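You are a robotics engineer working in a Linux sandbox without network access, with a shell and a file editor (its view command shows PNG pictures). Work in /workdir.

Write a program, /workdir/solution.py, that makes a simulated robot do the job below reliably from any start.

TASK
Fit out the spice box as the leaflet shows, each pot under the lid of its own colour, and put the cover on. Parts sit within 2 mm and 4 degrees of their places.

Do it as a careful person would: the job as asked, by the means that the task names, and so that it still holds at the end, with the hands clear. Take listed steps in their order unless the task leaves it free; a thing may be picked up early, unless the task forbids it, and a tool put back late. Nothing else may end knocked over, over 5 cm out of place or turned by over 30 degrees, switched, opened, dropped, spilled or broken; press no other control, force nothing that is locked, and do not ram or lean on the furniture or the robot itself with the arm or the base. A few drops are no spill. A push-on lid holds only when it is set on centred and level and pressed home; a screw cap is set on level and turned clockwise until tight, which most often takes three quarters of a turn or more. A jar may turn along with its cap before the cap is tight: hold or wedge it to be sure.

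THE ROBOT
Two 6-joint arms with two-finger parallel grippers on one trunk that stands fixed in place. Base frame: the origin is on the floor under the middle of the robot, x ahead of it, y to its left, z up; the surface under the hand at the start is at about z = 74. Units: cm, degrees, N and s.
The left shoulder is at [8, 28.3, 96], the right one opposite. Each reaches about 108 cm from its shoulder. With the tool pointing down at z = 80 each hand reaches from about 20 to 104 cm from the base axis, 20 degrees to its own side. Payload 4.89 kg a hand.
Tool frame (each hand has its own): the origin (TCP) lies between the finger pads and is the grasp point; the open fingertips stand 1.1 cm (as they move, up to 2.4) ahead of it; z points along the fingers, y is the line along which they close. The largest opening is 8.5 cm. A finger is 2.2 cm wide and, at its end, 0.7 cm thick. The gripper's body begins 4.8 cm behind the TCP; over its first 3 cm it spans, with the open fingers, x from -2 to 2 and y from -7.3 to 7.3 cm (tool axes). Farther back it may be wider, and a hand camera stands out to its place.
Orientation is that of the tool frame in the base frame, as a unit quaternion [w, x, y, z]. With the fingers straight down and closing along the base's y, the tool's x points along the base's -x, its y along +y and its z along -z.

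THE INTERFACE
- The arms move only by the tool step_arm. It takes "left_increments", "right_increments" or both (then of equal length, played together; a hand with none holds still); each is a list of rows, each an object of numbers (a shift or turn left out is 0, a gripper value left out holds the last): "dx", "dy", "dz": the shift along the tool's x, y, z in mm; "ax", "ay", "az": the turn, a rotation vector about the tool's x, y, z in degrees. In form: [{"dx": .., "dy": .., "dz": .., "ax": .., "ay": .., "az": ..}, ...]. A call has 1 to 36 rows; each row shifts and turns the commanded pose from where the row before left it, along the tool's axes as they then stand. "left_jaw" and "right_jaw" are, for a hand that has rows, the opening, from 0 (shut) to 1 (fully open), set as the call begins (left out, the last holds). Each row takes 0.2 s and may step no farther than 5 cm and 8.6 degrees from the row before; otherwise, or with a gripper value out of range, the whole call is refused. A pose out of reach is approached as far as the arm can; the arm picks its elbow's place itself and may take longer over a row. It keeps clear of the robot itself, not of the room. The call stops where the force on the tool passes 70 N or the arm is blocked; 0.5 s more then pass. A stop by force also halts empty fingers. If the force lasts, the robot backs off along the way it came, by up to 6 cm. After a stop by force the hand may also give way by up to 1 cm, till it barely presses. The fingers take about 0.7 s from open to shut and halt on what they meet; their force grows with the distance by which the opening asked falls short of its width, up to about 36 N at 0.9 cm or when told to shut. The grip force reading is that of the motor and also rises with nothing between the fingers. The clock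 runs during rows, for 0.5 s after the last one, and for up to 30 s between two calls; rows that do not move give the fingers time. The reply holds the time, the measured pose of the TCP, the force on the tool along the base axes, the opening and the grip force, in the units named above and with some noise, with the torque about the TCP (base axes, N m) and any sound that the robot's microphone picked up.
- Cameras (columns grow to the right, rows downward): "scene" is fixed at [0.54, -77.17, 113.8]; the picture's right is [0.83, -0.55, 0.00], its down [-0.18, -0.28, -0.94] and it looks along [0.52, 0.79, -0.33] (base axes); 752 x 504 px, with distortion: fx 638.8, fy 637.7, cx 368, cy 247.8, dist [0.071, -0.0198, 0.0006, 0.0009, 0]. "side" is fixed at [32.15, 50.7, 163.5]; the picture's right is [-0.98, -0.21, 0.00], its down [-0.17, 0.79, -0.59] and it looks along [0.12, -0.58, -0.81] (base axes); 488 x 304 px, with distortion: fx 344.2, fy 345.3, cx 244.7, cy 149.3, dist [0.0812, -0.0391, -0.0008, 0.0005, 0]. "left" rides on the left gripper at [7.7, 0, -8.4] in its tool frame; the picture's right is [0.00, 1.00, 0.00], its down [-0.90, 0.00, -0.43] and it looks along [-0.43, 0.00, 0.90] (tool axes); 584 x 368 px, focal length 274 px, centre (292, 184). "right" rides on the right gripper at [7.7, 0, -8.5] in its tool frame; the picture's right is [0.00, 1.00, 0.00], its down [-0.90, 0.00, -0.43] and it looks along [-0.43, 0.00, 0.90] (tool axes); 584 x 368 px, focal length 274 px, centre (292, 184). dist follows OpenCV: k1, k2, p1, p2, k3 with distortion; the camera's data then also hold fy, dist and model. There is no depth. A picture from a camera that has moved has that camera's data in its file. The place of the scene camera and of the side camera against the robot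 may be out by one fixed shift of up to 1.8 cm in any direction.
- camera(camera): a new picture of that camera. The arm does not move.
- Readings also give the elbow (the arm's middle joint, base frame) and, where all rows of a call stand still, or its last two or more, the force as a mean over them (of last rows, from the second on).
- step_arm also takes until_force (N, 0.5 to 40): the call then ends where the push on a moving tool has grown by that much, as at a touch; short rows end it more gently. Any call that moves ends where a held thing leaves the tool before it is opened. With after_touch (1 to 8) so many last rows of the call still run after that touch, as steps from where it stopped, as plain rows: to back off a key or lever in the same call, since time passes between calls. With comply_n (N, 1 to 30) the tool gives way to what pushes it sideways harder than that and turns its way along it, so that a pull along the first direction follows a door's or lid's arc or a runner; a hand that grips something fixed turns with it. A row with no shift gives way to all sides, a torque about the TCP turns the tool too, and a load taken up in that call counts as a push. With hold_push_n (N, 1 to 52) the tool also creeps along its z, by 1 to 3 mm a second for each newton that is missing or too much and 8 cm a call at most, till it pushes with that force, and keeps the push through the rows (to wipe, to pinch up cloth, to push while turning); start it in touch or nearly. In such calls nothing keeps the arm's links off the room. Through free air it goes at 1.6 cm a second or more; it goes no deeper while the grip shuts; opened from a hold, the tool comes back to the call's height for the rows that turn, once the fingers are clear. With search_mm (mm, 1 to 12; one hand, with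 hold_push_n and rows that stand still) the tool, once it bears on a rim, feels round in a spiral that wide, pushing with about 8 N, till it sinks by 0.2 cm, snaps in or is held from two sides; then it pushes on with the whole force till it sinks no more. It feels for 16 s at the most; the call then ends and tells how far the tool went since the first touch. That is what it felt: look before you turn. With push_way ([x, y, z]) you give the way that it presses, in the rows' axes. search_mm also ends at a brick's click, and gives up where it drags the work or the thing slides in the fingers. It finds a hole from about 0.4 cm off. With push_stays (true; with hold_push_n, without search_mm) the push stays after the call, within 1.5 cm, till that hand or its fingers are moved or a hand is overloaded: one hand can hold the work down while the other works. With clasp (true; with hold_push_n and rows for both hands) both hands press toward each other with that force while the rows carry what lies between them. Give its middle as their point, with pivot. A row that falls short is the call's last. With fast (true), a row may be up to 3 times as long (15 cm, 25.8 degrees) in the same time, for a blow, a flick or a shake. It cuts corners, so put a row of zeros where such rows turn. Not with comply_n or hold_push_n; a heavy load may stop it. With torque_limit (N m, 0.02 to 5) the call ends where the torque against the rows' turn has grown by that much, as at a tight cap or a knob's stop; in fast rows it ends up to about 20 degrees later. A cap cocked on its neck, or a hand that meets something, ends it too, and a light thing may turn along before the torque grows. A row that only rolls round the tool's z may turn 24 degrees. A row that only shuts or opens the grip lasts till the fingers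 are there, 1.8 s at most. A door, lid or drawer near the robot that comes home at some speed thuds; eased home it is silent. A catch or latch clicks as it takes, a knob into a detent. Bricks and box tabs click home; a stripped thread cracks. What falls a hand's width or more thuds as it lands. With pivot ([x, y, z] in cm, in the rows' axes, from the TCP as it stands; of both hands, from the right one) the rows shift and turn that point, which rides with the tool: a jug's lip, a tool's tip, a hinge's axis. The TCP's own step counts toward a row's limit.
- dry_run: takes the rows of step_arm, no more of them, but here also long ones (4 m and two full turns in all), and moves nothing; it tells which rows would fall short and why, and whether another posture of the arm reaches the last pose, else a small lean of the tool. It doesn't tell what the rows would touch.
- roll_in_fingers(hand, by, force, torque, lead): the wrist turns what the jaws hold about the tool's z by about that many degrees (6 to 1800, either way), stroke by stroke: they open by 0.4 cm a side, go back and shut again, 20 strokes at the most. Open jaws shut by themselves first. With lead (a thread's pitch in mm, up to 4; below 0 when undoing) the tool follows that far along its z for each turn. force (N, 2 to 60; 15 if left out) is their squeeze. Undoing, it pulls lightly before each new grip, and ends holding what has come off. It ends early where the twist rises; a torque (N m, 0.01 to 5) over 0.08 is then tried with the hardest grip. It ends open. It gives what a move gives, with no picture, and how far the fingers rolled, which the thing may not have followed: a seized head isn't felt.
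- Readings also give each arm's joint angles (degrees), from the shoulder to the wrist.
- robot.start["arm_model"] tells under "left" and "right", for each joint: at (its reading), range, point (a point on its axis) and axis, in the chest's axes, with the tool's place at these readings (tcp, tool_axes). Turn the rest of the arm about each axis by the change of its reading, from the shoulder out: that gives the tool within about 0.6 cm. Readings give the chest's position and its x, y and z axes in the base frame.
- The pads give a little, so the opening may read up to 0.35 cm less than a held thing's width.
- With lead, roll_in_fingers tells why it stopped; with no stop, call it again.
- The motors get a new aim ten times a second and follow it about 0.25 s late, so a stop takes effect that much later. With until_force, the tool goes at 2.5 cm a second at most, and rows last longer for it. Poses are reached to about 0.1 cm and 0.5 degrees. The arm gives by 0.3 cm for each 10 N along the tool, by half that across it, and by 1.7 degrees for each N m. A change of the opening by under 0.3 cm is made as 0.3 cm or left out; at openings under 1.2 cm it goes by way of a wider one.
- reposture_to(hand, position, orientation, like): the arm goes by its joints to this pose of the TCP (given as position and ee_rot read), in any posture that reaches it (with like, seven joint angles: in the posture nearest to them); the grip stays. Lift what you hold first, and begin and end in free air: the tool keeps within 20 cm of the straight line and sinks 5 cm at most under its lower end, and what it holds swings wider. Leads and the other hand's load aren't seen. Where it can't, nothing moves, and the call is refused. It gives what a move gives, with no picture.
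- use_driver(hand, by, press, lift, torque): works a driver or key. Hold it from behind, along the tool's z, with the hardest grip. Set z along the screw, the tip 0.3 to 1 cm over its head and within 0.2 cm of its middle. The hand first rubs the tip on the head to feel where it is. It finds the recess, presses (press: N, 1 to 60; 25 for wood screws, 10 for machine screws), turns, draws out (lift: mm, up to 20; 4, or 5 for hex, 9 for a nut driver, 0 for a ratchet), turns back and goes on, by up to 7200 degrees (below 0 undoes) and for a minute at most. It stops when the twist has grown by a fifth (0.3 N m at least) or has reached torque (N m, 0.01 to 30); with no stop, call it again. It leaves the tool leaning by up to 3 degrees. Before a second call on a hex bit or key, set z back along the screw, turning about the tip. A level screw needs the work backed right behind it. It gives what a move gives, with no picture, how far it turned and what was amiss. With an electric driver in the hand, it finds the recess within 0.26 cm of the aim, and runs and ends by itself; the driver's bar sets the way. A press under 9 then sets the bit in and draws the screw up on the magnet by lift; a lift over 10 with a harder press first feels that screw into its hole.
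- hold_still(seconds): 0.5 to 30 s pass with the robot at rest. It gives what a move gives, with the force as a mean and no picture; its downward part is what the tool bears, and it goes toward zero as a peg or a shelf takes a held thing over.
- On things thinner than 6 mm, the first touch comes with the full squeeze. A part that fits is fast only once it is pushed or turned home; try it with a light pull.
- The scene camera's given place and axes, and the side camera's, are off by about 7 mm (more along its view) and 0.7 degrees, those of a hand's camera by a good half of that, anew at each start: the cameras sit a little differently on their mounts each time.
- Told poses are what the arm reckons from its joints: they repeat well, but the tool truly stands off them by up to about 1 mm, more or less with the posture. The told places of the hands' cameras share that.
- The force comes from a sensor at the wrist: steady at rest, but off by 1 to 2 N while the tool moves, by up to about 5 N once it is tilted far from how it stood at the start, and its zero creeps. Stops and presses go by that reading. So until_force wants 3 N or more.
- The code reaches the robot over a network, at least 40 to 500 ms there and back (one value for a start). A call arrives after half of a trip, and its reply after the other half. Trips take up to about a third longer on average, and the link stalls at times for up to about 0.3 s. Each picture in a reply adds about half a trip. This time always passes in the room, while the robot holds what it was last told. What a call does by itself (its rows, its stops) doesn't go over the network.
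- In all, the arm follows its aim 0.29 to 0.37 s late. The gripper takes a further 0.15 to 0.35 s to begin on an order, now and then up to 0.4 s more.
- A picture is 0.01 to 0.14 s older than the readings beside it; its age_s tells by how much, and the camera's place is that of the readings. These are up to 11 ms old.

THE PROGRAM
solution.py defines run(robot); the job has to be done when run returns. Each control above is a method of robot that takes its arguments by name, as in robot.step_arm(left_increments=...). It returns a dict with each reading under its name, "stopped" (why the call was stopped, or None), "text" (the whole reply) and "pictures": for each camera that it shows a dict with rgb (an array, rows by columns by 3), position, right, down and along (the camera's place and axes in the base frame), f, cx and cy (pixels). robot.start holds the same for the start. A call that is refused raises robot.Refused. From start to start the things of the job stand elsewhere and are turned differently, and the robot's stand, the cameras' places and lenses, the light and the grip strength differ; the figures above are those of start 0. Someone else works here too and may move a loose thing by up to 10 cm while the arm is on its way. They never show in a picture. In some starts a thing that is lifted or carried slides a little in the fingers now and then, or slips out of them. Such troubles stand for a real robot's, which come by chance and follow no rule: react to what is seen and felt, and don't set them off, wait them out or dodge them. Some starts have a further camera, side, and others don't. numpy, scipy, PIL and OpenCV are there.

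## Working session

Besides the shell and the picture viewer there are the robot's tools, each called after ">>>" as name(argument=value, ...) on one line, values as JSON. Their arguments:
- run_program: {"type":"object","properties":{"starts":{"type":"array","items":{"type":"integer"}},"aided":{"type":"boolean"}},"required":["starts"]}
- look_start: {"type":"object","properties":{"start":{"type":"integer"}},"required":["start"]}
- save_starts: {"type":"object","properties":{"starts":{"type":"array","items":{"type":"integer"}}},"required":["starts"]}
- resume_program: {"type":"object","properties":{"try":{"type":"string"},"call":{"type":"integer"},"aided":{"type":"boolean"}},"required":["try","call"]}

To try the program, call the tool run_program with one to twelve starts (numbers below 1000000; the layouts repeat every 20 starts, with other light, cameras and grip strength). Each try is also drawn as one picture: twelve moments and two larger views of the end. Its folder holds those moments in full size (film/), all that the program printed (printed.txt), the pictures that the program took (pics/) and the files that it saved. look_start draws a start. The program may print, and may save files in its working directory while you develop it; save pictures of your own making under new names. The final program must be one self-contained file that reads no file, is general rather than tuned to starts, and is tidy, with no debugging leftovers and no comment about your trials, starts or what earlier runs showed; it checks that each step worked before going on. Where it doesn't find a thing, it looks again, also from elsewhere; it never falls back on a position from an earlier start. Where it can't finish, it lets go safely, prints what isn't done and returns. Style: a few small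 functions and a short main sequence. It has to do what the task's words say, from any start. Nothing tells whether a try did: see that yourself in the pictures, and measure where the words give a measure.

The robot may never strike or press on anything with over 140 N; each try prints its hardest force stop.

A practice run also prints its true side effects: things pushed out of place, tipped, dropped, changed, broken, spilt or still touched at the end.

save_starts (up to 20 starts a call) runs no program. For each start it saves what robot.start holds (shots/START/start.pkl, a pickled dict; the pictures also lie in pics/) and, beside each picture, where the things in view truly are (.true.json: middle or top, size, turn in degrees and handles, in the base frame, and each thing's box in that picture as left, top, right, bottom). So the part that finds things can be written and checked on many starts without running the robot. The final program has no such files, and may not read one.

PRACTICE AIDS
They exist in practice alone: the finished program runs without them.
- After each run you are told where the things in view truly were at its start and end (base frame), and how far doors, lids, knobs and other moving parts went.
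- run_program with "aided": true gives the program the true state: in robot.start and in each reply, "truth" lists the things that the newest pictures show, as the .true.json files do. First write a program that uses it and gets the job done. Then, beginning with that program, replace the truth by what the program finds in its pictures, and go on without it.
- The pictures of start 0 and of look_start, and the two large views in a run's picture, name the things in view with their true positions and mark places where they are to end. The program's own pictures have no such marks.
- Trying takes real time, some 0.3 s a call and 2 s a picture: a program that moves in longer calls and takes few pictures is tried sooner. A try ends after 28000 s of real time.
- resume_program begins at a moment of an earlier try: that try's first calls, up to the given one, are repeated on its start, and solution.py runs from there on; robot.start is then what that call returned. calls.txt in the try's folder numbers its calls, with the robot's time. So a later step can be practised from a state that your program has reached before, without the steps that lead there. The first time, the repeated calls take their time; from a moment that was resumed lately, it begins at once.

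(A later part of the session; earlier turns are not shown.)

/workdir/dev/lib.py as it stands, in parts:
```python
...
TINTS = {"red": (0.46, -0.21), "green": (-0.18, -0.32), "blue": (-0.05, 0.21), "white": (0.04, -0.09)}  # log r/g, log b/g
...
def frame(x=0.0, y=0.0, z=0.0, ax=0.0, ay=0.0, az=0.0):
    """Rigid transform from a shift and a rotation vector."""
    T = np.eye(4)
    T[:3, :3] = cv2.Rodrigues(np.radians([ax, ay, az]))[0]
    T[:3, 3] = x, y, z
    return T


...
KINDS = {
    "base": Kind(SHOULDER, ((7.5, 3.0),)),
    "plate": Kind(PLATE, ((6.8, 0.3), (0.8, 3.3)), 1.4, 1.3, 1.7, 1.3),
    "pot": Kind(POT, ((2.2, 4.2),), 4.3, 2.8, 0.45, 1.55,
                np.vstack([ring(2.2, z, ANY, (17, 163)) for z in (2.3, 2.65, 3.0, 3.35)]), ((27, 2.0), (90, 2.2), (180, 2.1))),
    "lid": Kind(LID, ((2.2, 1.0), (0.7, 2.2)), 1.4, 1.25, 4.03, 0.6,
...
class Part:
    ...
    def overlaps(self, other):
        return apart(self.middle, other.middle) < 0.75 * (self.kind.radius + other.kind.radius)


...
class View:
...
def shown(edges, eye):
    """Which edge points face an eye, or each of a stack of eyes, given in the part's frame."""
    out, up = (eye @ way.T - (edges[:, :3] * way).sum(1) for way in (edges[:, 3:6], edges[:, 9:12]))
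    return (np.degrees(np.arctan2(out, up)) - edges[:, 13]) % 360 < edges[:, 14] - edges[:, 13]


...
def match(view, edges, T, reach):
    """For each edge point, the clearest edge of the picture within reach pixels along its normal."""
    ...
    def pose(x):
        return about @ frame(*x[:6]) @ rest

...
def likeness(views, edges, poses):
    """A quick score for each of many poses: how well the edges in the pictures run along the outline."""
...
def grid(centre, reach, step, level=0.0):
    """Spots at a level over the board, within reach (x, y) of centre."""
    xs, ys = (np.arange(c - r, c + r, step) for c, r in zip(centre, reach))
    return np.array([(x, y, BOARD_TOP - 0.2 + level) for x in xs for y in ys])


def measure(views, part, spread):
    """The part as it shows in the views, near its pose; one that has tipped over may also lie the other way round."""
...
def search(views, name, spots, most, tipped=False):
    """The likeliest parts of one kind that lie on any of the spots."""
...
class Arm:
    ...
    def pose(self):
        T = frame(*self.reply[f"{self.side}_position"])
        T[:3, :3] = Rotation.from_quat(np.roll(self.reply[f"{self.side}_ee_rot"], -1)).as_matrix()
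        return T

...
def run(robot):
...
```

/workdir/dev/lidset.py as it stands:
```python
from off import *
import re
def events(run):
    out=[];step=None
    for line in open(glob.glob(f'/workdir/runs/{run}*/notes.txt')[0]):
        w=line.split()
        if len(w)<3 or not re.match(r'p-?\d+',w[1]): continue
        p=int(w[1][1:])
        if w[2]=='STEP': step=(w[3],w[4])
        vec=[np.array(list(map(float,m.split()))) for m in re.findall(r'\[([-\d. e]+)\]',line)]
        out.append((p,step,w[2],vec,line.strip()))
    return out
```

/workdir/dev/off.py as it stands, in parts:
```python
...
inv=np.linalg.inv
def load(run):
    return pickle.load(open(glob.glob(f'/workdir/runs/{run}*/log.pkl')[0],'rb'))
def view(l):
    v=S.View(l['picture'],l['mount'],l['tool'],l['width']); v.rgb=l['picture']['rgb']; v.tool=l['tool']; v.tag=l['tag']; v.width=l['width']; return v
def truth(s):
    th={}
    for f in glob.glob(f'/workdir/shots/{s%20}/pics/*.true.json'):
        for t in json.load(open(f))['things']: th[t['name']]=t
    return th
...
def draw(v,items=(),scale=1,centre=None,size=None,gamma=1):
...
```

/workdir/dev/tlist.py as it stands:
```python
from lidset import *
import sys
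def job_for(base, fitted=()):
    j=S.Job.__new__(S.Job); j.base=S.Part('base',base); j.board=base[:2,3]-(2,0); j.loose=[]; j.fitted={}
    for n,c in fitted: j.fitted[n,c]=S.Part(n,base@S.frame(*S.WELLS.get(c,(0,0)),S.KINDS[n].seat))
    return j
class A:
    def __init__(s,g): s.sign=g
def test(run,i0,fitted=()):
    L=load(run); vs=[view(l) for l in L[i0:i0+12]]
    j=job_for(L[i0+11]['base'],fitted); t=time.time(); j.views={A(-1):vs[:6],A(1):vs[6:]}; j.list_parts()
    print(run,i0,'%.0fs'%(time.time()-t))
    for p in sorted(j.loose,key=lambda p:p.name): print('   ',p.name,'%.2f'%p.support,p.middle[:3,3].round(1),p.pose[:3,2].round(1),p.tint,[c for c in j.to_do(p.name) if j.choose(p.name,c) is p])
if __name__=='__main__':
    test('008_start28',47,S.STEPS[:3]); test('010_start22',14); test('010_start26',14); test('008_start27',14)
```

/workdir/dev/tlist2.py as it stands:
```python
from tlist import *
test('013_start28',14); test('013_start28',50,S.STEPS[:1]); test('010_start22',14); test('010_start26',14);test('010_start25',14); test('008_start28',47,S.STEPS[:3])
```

View /tmp/a.png

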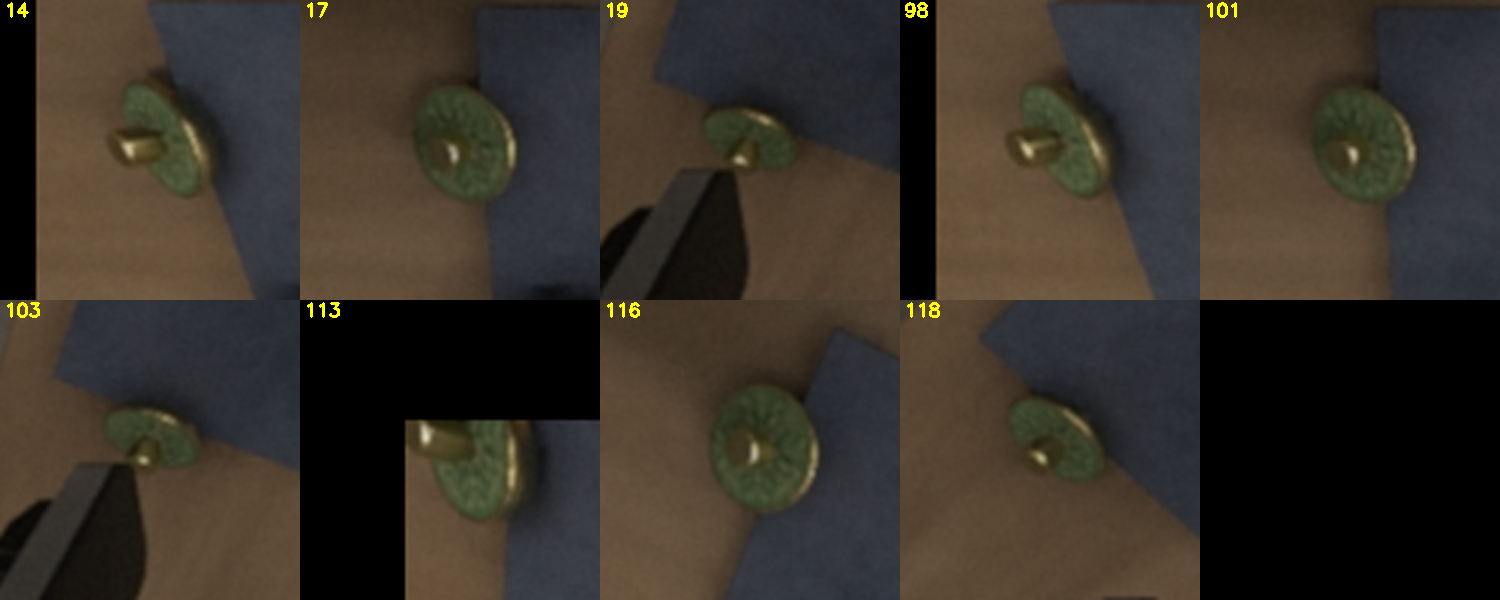

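```bash
cd /workdir/dev && grep -h TIPPED ../runs/010*/notes.txt ../runs/011*/notes.txt | cut -c1-200; grep -c . ../runs/01[01]*/notes.txt; python3 - <<'E'
import pickle,glob
for r in ['008_start22','008_start27','008_start33','010_start22','010_start25','010_start26','011_start21','011_start24']:
    L=pickle.load(open(glob.glob(f'/workdir/runs/{r}*/log.pkl')[0],'rb'))
    print(r,len(L),[i for i,l in enumerate(L) if 'survey' in l['tag']][:13:12], L[14]['tag'])
E
ls ../runs/010_start22 ../runs/014_start30; cat tpot2.py | head -30
```

```text
 254.6 p028 TIPPED {'name': 'red spice pot', 'centre': [40.0, -4.6, 77.1], 'size': [4.4, 4.4, 4.2], 'yaw': 180.0, 'tilt': 90, 'foot_top_z': [74.0, 80.2]}
 268.1 p031 TIPPED {'name': 'white spice pot', 'centre': [58.0, -12.5, 77.1], 'size': [4.4, 4.4, 4.2], 'yaw': -4.0, 'tilt': 90, 'foot_top_z': [74.1, 80.1]}
 265.9 p028 TIPPED {'name': 'red spice pot', 'centre': [42.0, 10.6, 77.1], 'size': [4.4, 4.4, 4.2], 'yaw': 0.0, 'tilt': 90, 'foot_top_z': [74.0, 80.2]}
 279.9 p031 TIPPED {'name': 'white spice pot', 'centre': [50.7, 5.2, 77.1], 'size': [4.4, 4.4, 4.2], 'yaw': 180.0, 'tilt': 90, 'foot_top_z': [74.2, 80.0]}
 233.2 p028 TIPPED {'name': 'blue spice pot', 'centre': [56.9, -10.1, 77.1], 'size': [4.4, 4.4, 4.2], 'yaw': -180.0, 'tilt': 90, 'foot_top_z': [74.3, 79.9]}
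 248.5 p031 TIPPED {'name': 'white spice pot', 'centre': [82.4, 9.3, 77.1], 'size': [4.4, 4.4, 4.2], 'yaw': -180.0, 'tilt': 90, 'foot_top_z': [74.0, 80.2]}
 207.7 p028 TIPPED {'name': 'white spice pot', 'centre': [56.3, -14.4, 77.1], 'size': [4.4, 4.4, 4.2], 'yaw': 0.0, 'tilt': 90, 'foot_top_z': [74.2, 80.0]}
../runs/010_start22/notes.txt:21
../runs/010_start25/notes.txt:19
../runs/010_start26/notes.txt:19
../runs/011_start21/notes.txt:20
../runs/011_start24/notes.txt:27
008_start22 92 [14] _lk/survey/run
008_start27 164 [14, 36] _lk/survey/run
008_start33 145 [14, 81] _lk/survey/run
010_start22 32 [14] _lk/survey/_run
010_start25 32 [14] _lk/survey/_run
010_start26 32 [14] _lk/survey/_run
011_start21 29 [14] _lk/survey/_run
011_start24 33 [21] _lk/calibrate/_run
../runs/010_start22:
calls.txt
film
film.png
log.pkl
notes.txt
pics
printed.txt
solution.py

../runs/014_start30:
calls.txt
film
film.png
log.pkl
notes.txt
pics
printed.txt
solution.py
from lidset import *
import re
from lib import ring,flanks,ANY,DARKER,LIGHTER,ONTO_BRASS,OFF_BRASS
data=[]
for run in ('010_start22','010_start25','010_start26'):
    L=load(run)
    for p,step,kind,vec,line in events(run):
        if kind!='TIPPED': continue
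        c=np.array(eval(re.search(r"'centre': (\[.*?\])",line).group(1)))
        by={'010_start22':5,'010_start25':-10,'010_start26':-5}[run]
        M=S.frame(*c)@S.frame(ax=-90 if c[1]>by else 90)
        sv=[view(l) for l in (L[20:26] if c[1]>by else L[14:20])]
        data.append(([view(L[p-2]),view(L[p])],sv,M))
def ev(name,E):
    out=[]
    for close,sv,M in data:
        r=[]
        for vs in (close,sv):
            for F in (M,M@S.frame(ay=180)):
                T,s=S.locate(vs,E,F@S.frame(z=-2.1),(.3,.3,.3,6,6,3),F); r.append(s)
        out.append(r)
    print(name); print(np.array(out).T)
if __name__=='__main__':
  for lo,hi in ((2.05,3.8),(2.02,3.85)):
    ev(str((lo,hi)),np.vstack([ring(2.22, 4.2, DARKER, (-55, 55)), ring(1.98, 4.2, LIGHTER, (-80, 80)), ring(2.17, 4.2, ANY, (90, 166)),
                 ring(2.2, hi, OFF_BRASS, (40, 140)), ring(2.2, lo, ONTO_BRASS, (14, 160)), ring(2.12, 0.05, ANY, (14, 200)),
                 flanks(2.2, (0.6, 1.5, 2.5, 3.4))]))
```

```bash
cd /workdir/dev && cat > cands.py <<'E'
from tlist import *
import re,os
from multiprocessing import Pool
cv2.setNumThreads(1)
RUNS=[f'014_start{s}' for s in (30,31,32,34,35,36,37,38,39,40,41,43)]+['013_start22','013_start28','008_start27','008_start33','010_start22','010_start25','010_start26','011_start21']
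def truths(run):
    s=int(run.split('start')[1]); th=truth(s); out=[]
    tipped={}
    for line in open(f'/workdir/runs/{run}/notes.txt'):
        if 'TIPPED {' in line:
            t=eval(line[line.index('{'):]); tipped[t['name']]=t
    th.update(tipped)
    for n,t in th.items():
        k=n.split()[-1]
        if k in ('pot','lid','plate','cover') and (not tipped or k=='pot'):
            c=np.array(t['centre'],float)
            out.append(dict(name=k,colour=n.split()[0],centre=c,tilt=t.get('tilt',0),h=t['size'][2]))
    return out
def job(run,i0=14):
    L=load(run); vs=[view(l) for l in L[i0:i0+12]]
    j=job_for(L[i0+11]['base']); j.views={A(-1):vs[:6],A(1):vs[6:]}
    return j
def one(run):
    j=job(run); out=[]
    for name,step,most in (("plate",0.6,3),("cover",0.6,3),("pot",0.4,9),("lid",0.4,14)):
        for arm,views in j.views.items():
            spots=S.grid(j.board,(22,52),step); spots=spots[(spots[:,1]-j.board[1])*arm.sign>-4]
            out+=[(p.name,p.pose,p.support,p.tint,arm.sign,0) for p in S.search(views,name,spots,most) if not p.overlaps(j.base)]
    T=truths(run)
    for name in ('pot','lid'):
        spots=S.grid(j.board,(20,52),.5); spots=spots[S.norm(spots[:,:2]-j.base.pose[:2,3],axis=1)>8.5]
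        for t in T:
            if t['tilt']<10: spots=spots[S.norm(spots[:,:2]-t['centre'][:2],axis=1)>S.KINDS[t['name']].radius+1]
        for arm,views in j.views.items():
            out+=[(p.name,p.pose,p.support,p.tint,arm.sign,1) for p in S.search(views,name,spots[(spots[:,1]-j.board[1])*arm.sign>-4],5,True)]
    return run,out
if __name__=='__main__':
    with Pool(2) as P: R=dict(P.map(one,RUNS,1))
    pickle.dump(R,open('CANDS.pkl','wb'))
E
export OMP_NUM_THREADS=1 OPENBLAS_NUM_THREADS=1; time python3 cands.py
```

```text
real	9m17.548s
user	18m20.191s
sys	0m1.133s
```

```bash
cd /workdir/dev && cat > cev.py <<'E'
from cands import *
R=pickle.load(open('CANDS.pkl','rb'))
def label(T,name,pose):
    for t in T:
        if t['name']!=name: continue
        c=(pose@S.frame(z=t['h']/2))[:3,3]; tilt=np.degrees(np.arccos(pose[2,2]))
        if S.norm(c-t['centre'])<0.8 and abs(tilt-t['tilt'])<15: return t
def support(views,edges,T,any_=False,tol=1,reach=2.5):
    if any_: edges=edges.copy(); edges[:,12]=0
    _,_,found,seen,offset=map(np.concatenate,zip(*(S.match(v,edges,T,reach) for v in views)))
    return (found&(abs(offset)<tol)).sum()/max(seen.sum(),.3*S.shown(edges,S.UP*20).sum())
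if __name__=='__main__':
    rows=[]
    for run,cs in R.items():
        j=job(run); V={a.sign:v for a,v in j.views.items()}; T=truths(run); got=set()
        for name,pose,sup,tint,sign,tip in cs:
            if run[:3] in ('010','011') and name!='pot': continue
            t=label(T,name,pose); E=S.KINDS[name].edges; vs=V[sign]
            if t: got.add((t['name'],t['colour']))
            c=(pose@S.frame(z=S.KINDS[name].middle))[:3,3]
            on=[o for o in T if S.norm(o['centre'][:2]-c[:2])<0.75*(S.KINDS[o['name']].radius+S.KINDS[name].radius)]
            rows.append(dict(run=run,name=name,true=bool(t),colour=t and t['colour'],on=[o['name'] for o in on],tip=tip,sign=sign,pose=pose,tint=tint,sup0=sup,
                 sup=support(vs,E,pose),any=support(vs,E,pose,True),like=S.likeness(vs,E,pose[None])[0]))
        miss=[(t['colour'],t['name'],t['centre'],t['tilt']) for t in T if (t['name'],t['colour']) not in got]
        if miss: print(run,'MISSED',miss)
    pickle.dump(rows,open('ROWS.pkl','wb'))
    for name in ('plate','cover','pot','lid'):
        for f in ('sup','any','like'):
            best={}
            for r in rows:
                if r['name']==name and r['true']: k=(r['run'],r['colour']); best[k]=max(best.get(k,0),r[f])
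            tr=np.sort(list(best.values()))
            fa=np.sort([r[f] for r in rows if r['name']==name and not r['true'] and not r['on'] and r['sup0']>0])[::-1]
            fo=np.sort([r[f] for r in rows if r['name']==name and not r['true'] and r['on'] and name not in r['on'] and r['sup0']>0])[::-1]
            print(name,f,'true',tr[:5],'med %.2f'%np.median(tr),'| free false',fa[:5],'| on other',fo[:4])
E
python3 cev.py
```

```text
010_start22 MISSED [('white', 'pot', array([ 58. , -12.5,  77.1]), 90)]
010_start25 MISSED [('red', 'pot', array([42. , 10.6, 77.1]), 90), ('green', 'pot', array([43.8, 28.8, 76.6]), 16)]
plate sup true [0.64 0.71 0.85 0.85 0.89] med 0.92 | free false [] | on other [0.22 0.18 0.17 0.16]
plate any true [0.65 0.72 0.85 0.85 0.89] med 0.93 | free false [] | on other [0.19 0.16 0.16 0.15]
plate like true [0.73 0.77 0.77 0.78 0.79] med 0.82 | free false [] | on other [0.24 0.24 0.24 0.23]
cover sup true [0.58 0.69 0.73 0.78 0.82] med 0.89 | free false [] | on other []
cover any true [0.57 0.69 0.73 0.78 0.81] med 0.89 | free false [] | on other []
cover like true [0.66 0.67 0.7  0.7  0.72] med 0.77 | free false [] | on other []
pot sup true [0.44 0.51 0.52 0.53 0.57] med 0.82 | free false [0.46 0.46 0.44 0.43 0.43] | on other [0.44 0.42 0.38 0.37]
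pot any true [0.5  0.52 0.52 0.53 0.55] med 0.71 | free false [0.46 0.45 0.45 0.44 0.43] | on other [0.43 0.43 0.41 0.41]
pot like true [0.46 0.5  0.52 0.53 0.54] med 0.78 | free false [0.55 0.53 0.52 0.51 0.5 ] | on other [0.56 0.56 0.55 0.53]
lid sup true [0.42 0.48 0.52 0.52 0.52] med 0.70 | free false [0.49 0.48 0.47 0.47 0.46] | on other [0.56 0.53 0.53 0.53]
lid any true [0.51 0.52 0.52 0.52 0.52] med 0.59 | free false [0.51 0.5  0.49 0.49 0.48] | on other [0.61 0.6  0.59 0.59]
lid like true [0.37 0.42 0.43 0.46 0.5 ] med 0.76 | free false [0.5  0.47 0.47 0.47 0.47] | on other [0.77 0.76 0.76 0.76]
```

```bash
cd /workdir/dev && cat > cev2.py <<'E'
from cev import *
rows=pickle.load(open('ROWS.pkl','rb'))
for r in rows: r['td']=min(S.norm(r['tint']-t) for t in S.TINTS.values())
for name in ('pot','lid'):
    print(name)
    best={}
    for r in rows:
        if r['name']==name and r['true']:
            k=(r['run'],r['colour'])
            if k not in best or r['sup']>best[k]['sup']: best[k]=r
    f=lambda r:'%s %.2f %.2f %.2f td %.2f %s tip%d %s %s'%(r['run'][4:],r['sup'],r['any'],r['like'],r['td'],(r['pose']@S.frame(z=1))[:3,3].round(0),r['tip'],r['pose'][:3,2].round(1),r['colour'] or r['on'])
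    for r in sorted(best.values(),key=lambda r:r['sup']+r['like'])[:7]: print('  T',f(r))
    print('  max td of true',np.sort([r['td'] for r in best.values()])[-5:])
    for r in sorted([r for r in rows if r['name']==name and not r['true'] and not r['on'] and r['sup0']>0],key=lambda r:-r['sup']-r['like'])[:9]: print('  F',f(r))
ims=[]
for run,c,side in (('010_start22',(58,-12.5,77.1),14),('010_start25',(42,10.6,77.1),20)):
    L=load(run)
    row=[draw(view(L[i]),[],2,np.array(c),120) for i in range(side,side+6)]
    ims.append(np.hstack(row))
    for r in rows:
        if r['run']==run and r['name']=='pot' and S.norm((r['pose']@S.frame(z=2.1))[:2,3]-c[:2])<3.5: print(f(r))
cv2.imwrite('/tmp/a.png',np.vstack(ims))
E
python3 cev2.py
```

```text
pot
  T start26 0.57 0.60 0.46 td 0.31 [ 57. -11.  77.] tip1 [-0.   1.  -0.1] blue
  T start25 0.53 0.50 0.50 td 0.01 [51.  4. 77.] tip1 [0. 1. 0.] white
  T start28 0.44 0.56 0.61 td 0.03 [ 30. -19.  76.] tip1 [-0.4 -0.   0.9] red
  T start26 0.59 0.55 0.53 td 0.02 [82.  8. 77.] tip1 [-0.  1.  0.] white
  T start22 0.61 0.67 0.52 td 0.14 [40. -3. 77.] tip1 [ 0. -1.  0.] red
  T start21 0.59 0.53 0.57 td 0.07 [ 56. -14.  77.] tip1 [-0. -1.  0.] white
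  T start40 0.51 0.52 0.72 td 0.05 [ 43. -33.  76.] tip0 [-0.  0.  1.] white
  max td of true [0.21 0.21 0.23 0.29 0.31]
  F start25 0.43 0.34 0.53 td 0.12 [31. -9. 75.] tip1 [0.1 0.1 1. ] []
  F start25 0.42 0.32 0.52 td 0.10 [32. -9. 76.] tip0 [0.  0.2 1. ] []
  F start26 0.42 0.30 0.51 td 0.12 [57. -4. 75.] tip0 [-0.   0.2  1. ] []
  F start26 0.36 0.32 0.55 td 0.22 [58. -3. 76.] tip1 [-0.3  0.3  0.9] []
  F start32 0.46 0.46 0.39 td 0.09 [43. 10. 77.] tip1 [-0.1  1.   0. ] []
  F start26 0.40 0.31 0.42 td 0.10 [57. -5. 75.] tip1 [0.2 0.3 0.9] []
  F start37 0.32 0.38 0.47 td 0.07 [63. -4. 78.] tip1 [-0.3  0.9 -0. ] []
  F start43 0.43 0.43 0.36 td 0.09 [33. -6. 77.] tip1 [-0.1 -1.   0. ] []
  F start35 0.34 0.38 0.44 td 0.07 [57.  2. 77.] tip1 [-0.3  1.   0. ] []
lid
  T start40 0.42 0.57 0.36 td 0.14 [ 35. -38.  76.] tip0 [-0.  -0.4  0.9] green
  T start33 0.48 0.54 0.42 td 0.07 [ 66. -37.  76.] tip0 [ 0.  -0.4  0.9] green
  T start34 0.52 0.62 0.42 td 0.16 [ 46. -33.  76.] tip1 [ 0.  -0.4  0.9] green
  T start35 0.54 0.47 0.47 td 0.01 [58. 39. 75.] tip1 [0.1 0.4 0.9] red
  T start34 0.52 0.58 0.55 td 0.10 [52. 44. 75.] tip1 [0.  0.3 1. ] red
  T start41 0.61 0.65 0.46 td 0.06 [ 57. -37.  76.] tip1 [-0.  -0.5  0.9] blue
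  T start41 0.58 0.52 0.58 td 0.01 [81. 28. 76.] tip0 [0.1 0.  1. ] red
  max td of true [0.12 0.12 0.14 0.16 0.16]
  F start39 0.48 0.51 0.47 td 0.06 [72. -4. 77.] tip1 [0.6 0.1 0.8] []
  F start34 0.49 0.36 0.46 td 0.04 [76.  4. 77.] tip1 [0.7 0.  0.7] []
  F start39 0.47 0.41 0.44 td 0.01 [72. -4. 76.] tip1 [0.7 0.1 0.7] []
  F start36 0.42 0.33 0.47 td 0.03 [76. -1. 75.] tip1 [0.6 0.  0.8] []
  F start39 0.40 0.26 0.47 td 0.05 [72. -5. 76.] tip1 [ 0.6 -0.1  0.8] []
  F start41 0.46 0.50 0.40 td 0.05 [75.  3. 76.] tip1 [ 0.9 -0.1  0.4] []
  F start38 0.36 0.43 0.50 td 0.11 [72. -8. 76.] tip1 [ 0.6 -0.2  0.8] []
  F start36 0.47 0.36 0.38 td 0.04 [75.  1. 77.] tip1 [0.8 0.3 0.5] []
  F start35 0.38 0.34 0.47 td 0.03 [88. 22. 76.] tip1 [ 0.6 -0.   0.8] []
start22 0.24 0.35 0.39 td 0.42 [ 58. -12.  76.] tip0 [-0.1 -0.1  1. ] ['pot']
start22 0.48 0.47 0.40 td 0.43 [ 58. -12.  78.] tip1 [ 0.2  0.  -1. ] ['pot']
start25 0.24 0.36 0.36 td 0.14 [42. 10. 76.] tip0 [0. 0. 1.] ['pot']
start25 0.45 0.42 0.38 td 0.06 [42. 10. 78.] tip1 [-0.1 -0.  -1. ] ['pot']
```

View /tmp/a.png

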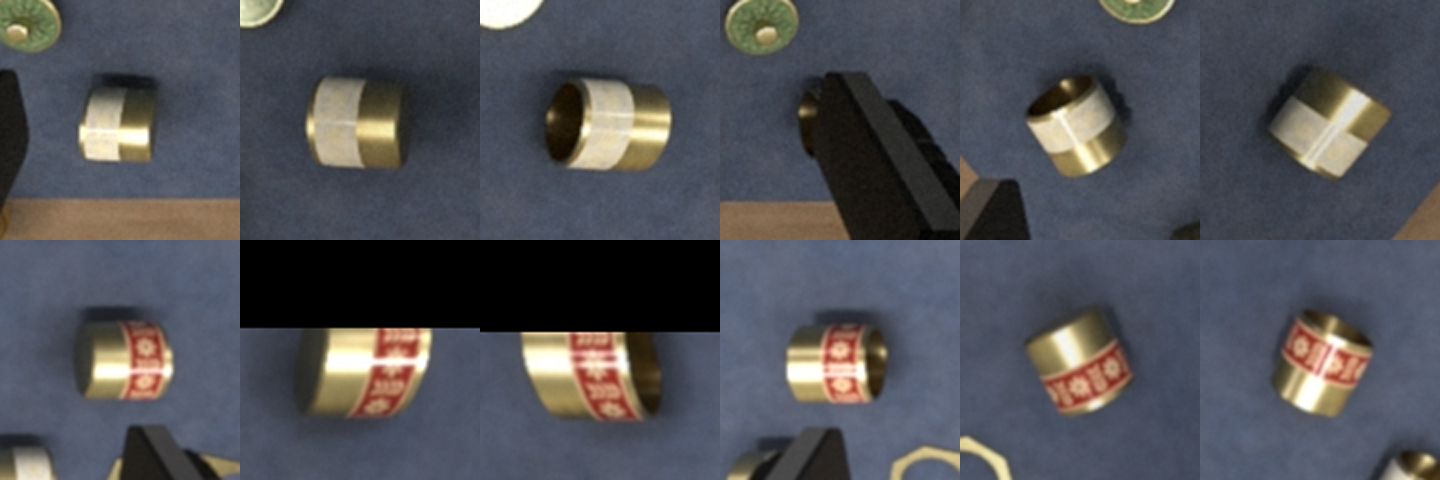

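```bash
cd /workdir/dev && cat > slips.py <<'E'
from lidset import *
import sys,os
for d in sorted(sum((glob.glob(f'/workdir/runs/{p}*') for p in sys.argv[1:]),[])):
    run=os.path.basename(d); ev=events(run)
    for i,(p,step,kind,vec,line) in enumerate(ev):
        if kind=='STOPPED' and 'left the tool' in line:
            before=[e for e in ev[:i] if e[2]=='inspect'][-1]; after=[e for e in ev[i:] if e[2]=='inspect'][:1]
            g=[e for e in ev[:i] if e[2]=='grip'][-1]
            base=[e for e in ev[:i] if e[2]=='calibrated'][-1][3][0][:2]
            print(run,step,'dt %.1f'%(float(line.split()[0])-float(g[4].split()[0])),re.search(r'row \d+',line).group(0),'from',before[3][0][:2],'hand',vec[-1][:3],'landed',after and after[0][3][0].round(1),'base',base)
E
python3 slips.py 008 009 013 014; cat > insp.py <<'E'
from lidset import *
import sys,os,collections
D=collections.defaultdict(list)
for d in sorted(sum((glob.glob(f'/workdir/runs/{p}*') for p in sys.argv[1:]),[])):
    run=os.path.basename(d); ev=events(run)
    for i,(p,step,kind,vec,line) in enumerate(ev):
        if kind=='inspect' and step:
            seated=i+1<len(ev) and ev[i+1][2]=='sits'
            D[step[0],'seated' if seated else 'loose'].append(float(re.search(r'\] ([\d.]+) moved',line).group(1)))
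            if seated: D[step[0],'rise'].append(float(ev[i+1][4].split()[-1])); D[step[0],'off'].append(S.norm(ev[i+1][3][0]))
        if kind in('pre','hold','base') and step: D[step[0],kind].append(float(re.search(r'\] ([\d.]+)',line).group(1)))
        if kind=='down': D[step[0],'down'].append(vec[0][2])
for k in sorted(D): a=np.sort(D[k]); print(k,len(a),a[:5],'%.2f'%np.median(a),a[-3:])
E
python3 insp.py 013_start22 014
```

```text
008_start28 ('pot', 'blue') dt 2.3 row 7 from [31.08 16.07] hand [31.17 16.04 87.6 ] landed [44.9 -3.1 73.8 -0.2  0.2 -1. ] base [48.46  0.07]
('cover', 'base') 12 [0.83 0.94 1.   1.   1.  ] 1.00 [1. 1. 1.]
('cover', 'down') 12 [-0.07 -0.07 -0.07 -0.07 -0.06] -0.06 [-0.04 -0.02 -0.01]
('cover', 'hold') 12 [0.86 0.9  0.91 0.92 0.92] 0.94 [0.95 0.97 0.97]
('cover', 'loose') 14 [0.83 0.89 0.91 0.92 0.93] 0.94 [0.96 0.97 0.97]
('cover', 'off') 12 [0.01 0.01 0.02 0.04 0.04] 0.04 [0.06 0.06 0.07]
('cover', 'pre') 14 [0.88 0.9  0.91 0.93 0.93] 0.94 [0.97 0.97 1.  ]
('cover', 'rise') 12 [-0.1  -0.08 -0.07 -0.06 -0.06] -0.06 [-0.05 -0.04 -0.04]
('cover', 'seated') 12 [0.89 0.9  0.91 0.92 0.92] 0.93 [0.94 0.95 0.95]
('lid', 'base') 49 [0.78 0.78 0.8  0.8  0.82] 1.00 [1. 1. 1.]
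('lid', 'down') 49 [-0.19 -0.18 -0.14 -0.14 -0.14] -0.07 [0.02 0.04 0.07]
('lid', 'hold') 49 [0.4  0.5  0.53 0.53 0.56] 0.70 [0.84 0.85 0.94]
('lid', 'loose') 63 [0.52 0.7  0.72 0.73 0.75] 0.86 [0.95 0.95 0.96]
('lid', 'off') 50 [0.   0.01 0.02 0.02 0.03] 0.06 [0.13 0.14 0.15]
('lid', 'pre') 51 [0.32 0.64 0.72 0.76 0.77] 0.90 [0.99 0.99 1.  ]
('lid', 'rise') 50 [-0.38 -0.1  -0.09 -0.08 -0.08] -0.02 [0.13 0.14 0.16]
('lid', 'seated') 50 [0.5  0.55 0.59 0.62 0.66] 0.76 [0.82 0.83 0.83]
('plate', 'base') 15 [0.68 0.89 0.89 1.   1.  ] 1.00 [1. 1. 1.]
('plate', 'down') 15 [0.05 0.05 0.06 0.07 0.07] 0.11 [0.34 1.18 1.6 ]
('plate', 'hold') 15 [0.32 0.46 0.62 0.67 0.69] 0.76 [0.81 0.83 0.86]
('plate', 'loose') 17 [0.98 0.98 0.99 1.   1.  ] 1.00 [1. 1. 1.]
('plate', 'off') 13 [0.01 0.01 0.01 0.02 0.04] 0.04 [0.05 0.05 0.06]
('plate', 'pre') 17 [0.01 0.03 0.93 0.97 0.98] 0.99 [1. 1. 1.]
('plate', 'rise') 13 [0.03 0.04 0.06 0.06 0.07] 0.07 [0.08 0.09 0.11]
('plate', 'seated') 13 [0.7  0.7  0.71 0.72 0.72] 0.73 [0.74 0.75 0.76]
('pot', 'base') 65 [0.68 0.92 0.94 0.95 0.97] 1.00 [1. 1. 1.]
('pot', 'down') 65 [-0.08 -0.07 -0.06 -0.05 -0.04] 0.05 [1.57 1.58 1.62]
('pot', 'hold') 65 [0.36 0.43 0.44 0.45 0.49] 0.69 [0.84 0.86 0.93]
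('pot', 'loose') 56 [0.26 0.61 0.67 0.69 0.74] 0.86 [0.91 0.92 0.94]
('pot', 'off') 52 [0.01 0.01 0.01 0.02 0.02] 0.06 [0.13 0.13 0.16]
('pot', 'pre') 55 [0.   0.04 0.64 0.64 0.65] 0.74 [0.93 0.93 0.94]
('pot', 'rise') 52 [-0.05 -0.04 -0.04 -0.03 -0.03] 0.02 [0.09 0.09 0.1 ]
('pot', 'seated') 52 [0.49 0.56 0.59 0.61 0.61] 0.72 [0.8  0.81 0.82]Traceback (most recent call last):
  File "/workdir/dev/slips.py", line 4, in <module>
    run=os.path.basename(d); ev=events(run)
                                ~~~~~~^^^^^
  File "/workdir/dev/lidset.py", line 5, in events
    for line in open(glob.glob(f'/workdir/runs/{run}*/notes.txt')[0]):
                     ~~~~~~~~~~~~~~~~~~~~~~~~~~~~~~~~~~~~~~~~~~~~^^^
IndexError: list index out of range
```

```bash
cd /workdir/dev && python3 slips.py 008 013 014 2>&1 | cut -c1-220; grep -v "unreach\|STEP\|found" ../runs/014_start37/notes.txt | awk '$1>630' | cut -c1-140 | grep "inspect\|down\|hold" | head -20; grep -h "down" ../runs/014_start*/notes.txt | awk '{print $4,$5}' | sort | uniq -c
```

```text
008_start28 ('pot', 'blue') dt 2.3 row 7 from [31.08 16.07] hand [31.17 16.04 87.6 ] landed [44.9 -3.1 73.8 -0.2  0.2 -1. ] base [48.46  0.07]
013_start28 ('plate', 'None') dt 4.7 row 9 from [49.27 36.59] hand [50.73 15.87 86.7 ] landed [ 50.2  22.7  74.9  -0.   -0.2 -10.5] base [48.47  0.07]
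013_start28 ('cover', 'None') dt 1.9 row 7 from [ 58.84 -21.23] hand [ 58.79 -21.37  90.32] landed [ 58.8 -21.3  74.9   0.   -0.  -18.2] base [48.47  0.07]
014_start32 ('plate', 'None') dt 1.8 row 5 from [71.65 40.2 ] hand [71.65 39.99 84.41] landed [ 71.6  40.2  74.9   0.1  -0.2 -11.9] base [58.66 10.09]
014_start32 ('cover', 'None') dt 1.7 row 5 from [ 69.05 -22.87] hand [ 69.58 -23.29  87.98] landed [ 69.4 -22.8  74.8   4.    3.8  13.1] base [58.66 10.09]
014_start37 ('lid', 'white') dt 5.0 row 11 from [56.44 32.41] hand [67.38 10.5  86.44] landed [64.8 14.1 75.   1.4  1.5 -0. ] base [73.44 -5.01]
014_start37 ('cover', 'None') dt 4.7 row 9 from [ 79.8  -34.68] hand [ 77.52 -12.18  89.89] landed [ 79.3 -18.5  75.    0.   -0.3   3.6] base [73.44 -5.01]
014_start40 ('plate', 'None') dt 2.4 row 7 from [54.16 28.73] hand [54.27 28.53 86.83] landed [ 54.1  28.6  74.9  -0.1  -0.1 -20.2] base [48.42  0.1 ]
 632.4 p090  inspect [56.44 32.41 74.64 -24.27 0.85 6.26] 0.72 moved [0.06 -0.06 0.09 -0.60 -1.06 0.00]
 724.2 p105  inspect [64.82 14.12 74.96 1.39 1.50 -0.02] 0.84 moved [-0.07 0.02 0.10 1.23 -0.20 0.00]
 739.0 p107  hold [-0.00 -0.06 0.02 0.01 0.76 0.08] 0.56 1.40
 746.7 p107   down (0, 0) [0.01 0.05 0.02 0.21 0.06 0.08] stopped in row 13 (left hand): the force on the tool changed by as muc
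 757.8 p109  inspect [70.26 -1.85 78.91 1.51 2.41 0.28] 0.59 moved [-0.09 0.10 0.02 1.59 2.53 0.00]
 771.3 p111  inspect [79.80 -34.68 74.93 -0.07 -0.18 9.41] 0.96 moved [-0.01 -0.04 -0.02 -0.09 -0.45 0.08]
 856.8 p126  inspect [79.32 -18.52 74.95 0.00 -0.26 3.60] 0.94 moved [0.04 -0.05 0.03 -0.03 -0.30 -0.03]
 871.9 p128  hold [-0.02 -0.16 -0.00 0.15 -0.02 0.15] 0.95 2.16
 881.9 p128   down (0, 0) [-0.03 0.01 -0.05 -0.09 0.13 0.00] stopped in row 14 (right hand): the force on the tool changed by as mu
 892.0 p130  inspect [73.41 -5.03 77.22 -0.05 -0.32 0.43] 0.94 moved [0.06 0.04 -0.08 -0.00 -0.26 0.10]
      2 (-0.15, 0)
      1 (0, -0.15)
    124 (0, 0)
      1 (0, 0.15)
      2 (0.15, 0)
```

```bash
cd /workdir/dev && cat > u3.py <<'E'
from lidset import *
import os,collections
D=collections.defaultdict(list)
for d in sorted(glob.glob('/workdir/runs/014*')+glob.glob('/workdir/runs/013*')):
    run=os.path.basename(d); ev=events(run); L=load(run)
    for i,(p,step,kind,vec,line) in enumerate(ev):
        if kind=='inspect' and step and step[0] in('pot','lid'):
            seated=i+1<len(ev) and ev[i+1][2]=='sits'
            T=S.frame(*vec[0]); vs=[view(L[p-1]),view(L[p])]
            if T[2,2]<.6: continue
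            t=S.tint(vs,S.KINDS[step[0]],T); D[step,seated].append(t)
            if seated and step[0]=='pot':
                lid=S.measure(vs,S.Part('lid',T@S.frame(z=3.58)),(.3,.3,.3,6,6,3)); D[('lid on empty pot',''),True].append(lid.tint); D[('its support, rise',''),True].append((lid.support,(inv(T)@lid.pose)[2,3]-3.58))
for k in sorted(D): a=np.array(D[k]); print(k,len(a),a.min(0),np.median(a,0),a.max(0))
E
python3 u3.py
```

```text
(('its support, rise', ''), True) 56 [ 0.34 -0.44] [ 0.53 -0.28] [ 0.66 -0.18]
(('lid', 'blue'), False) 25 [-0.1   0.13] [-0.08  0.2 ] [0.03 0.25]
(('lid', 'blue'), True) 13 [-0.1   0.13] [-0.04  0.19] [0.04 0.25]
(('lid', 'green'), False) 14 [-0.21 -0.78] [-0.14 -0.33] [ 0.22 -0.3 ]
(('lid', 'green'), True) 14 [-0.23 -0.83] [-0.15 -0.34] [ 0.21 -0.29]
(('lid', 'red'), False) 14 [ 0.42 -0.31] [ 0.49 -0.24] [ 0.58 -0.19]
(('lid', 'red'), True) 14 [ 0.45 -0.33] [ 0.51 -0.26] [ 0.59 -0.19]
(('lid', 'white'), False) 14 [-0.   -0.17] [ 0.04 -0.12] [ 0.13 -0.06]
(('lid', 'white'), True) 13 [-0.01 -0.18] [ 0.04 -0.12] [ 0.13 -0.06]
(('lid on empty pot', ''), True) 56 [ 0.18 -1.01] [ 0.24 -0.9 ] [ 0.31 -0.74]
(('pot', 'blue'), False) 15 [-0.26  0.06] [-0.09  0.26] [0.05 0.41]
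(('pot', 'blue'), True) 14 [ 0.01 -0.23] [0.04 0.01] [0.14 0.06]
(('pot', 'green'), False) 14 [-0.41 -0.46] [-0.21 -0.31] [-0.07 -0.16]
(('pot', 'green'), True) 14 [-0.07 -0.57] [-0.02 -0.48] [ 0.04 -0.38]
(('pot', 'red'), False) 16 [ 0.41 -0.49] [ 0.55 -0.11] [0.67 0.04]
(('pot', 'red'), True) 14 [ 0.3  -0.64] [ 0.4  -0.47] [ 0.49 -0.39]
(('pot', 'white'), False) 14 [-0.04 -0.31] [ 0.05 -0.09] [ 0.11 -0.03]
(('pot', 'white'), True) 14 [ 0.04 -0.4 ] [ 0.09 -0.24] [ 0.14 -0.18]
```

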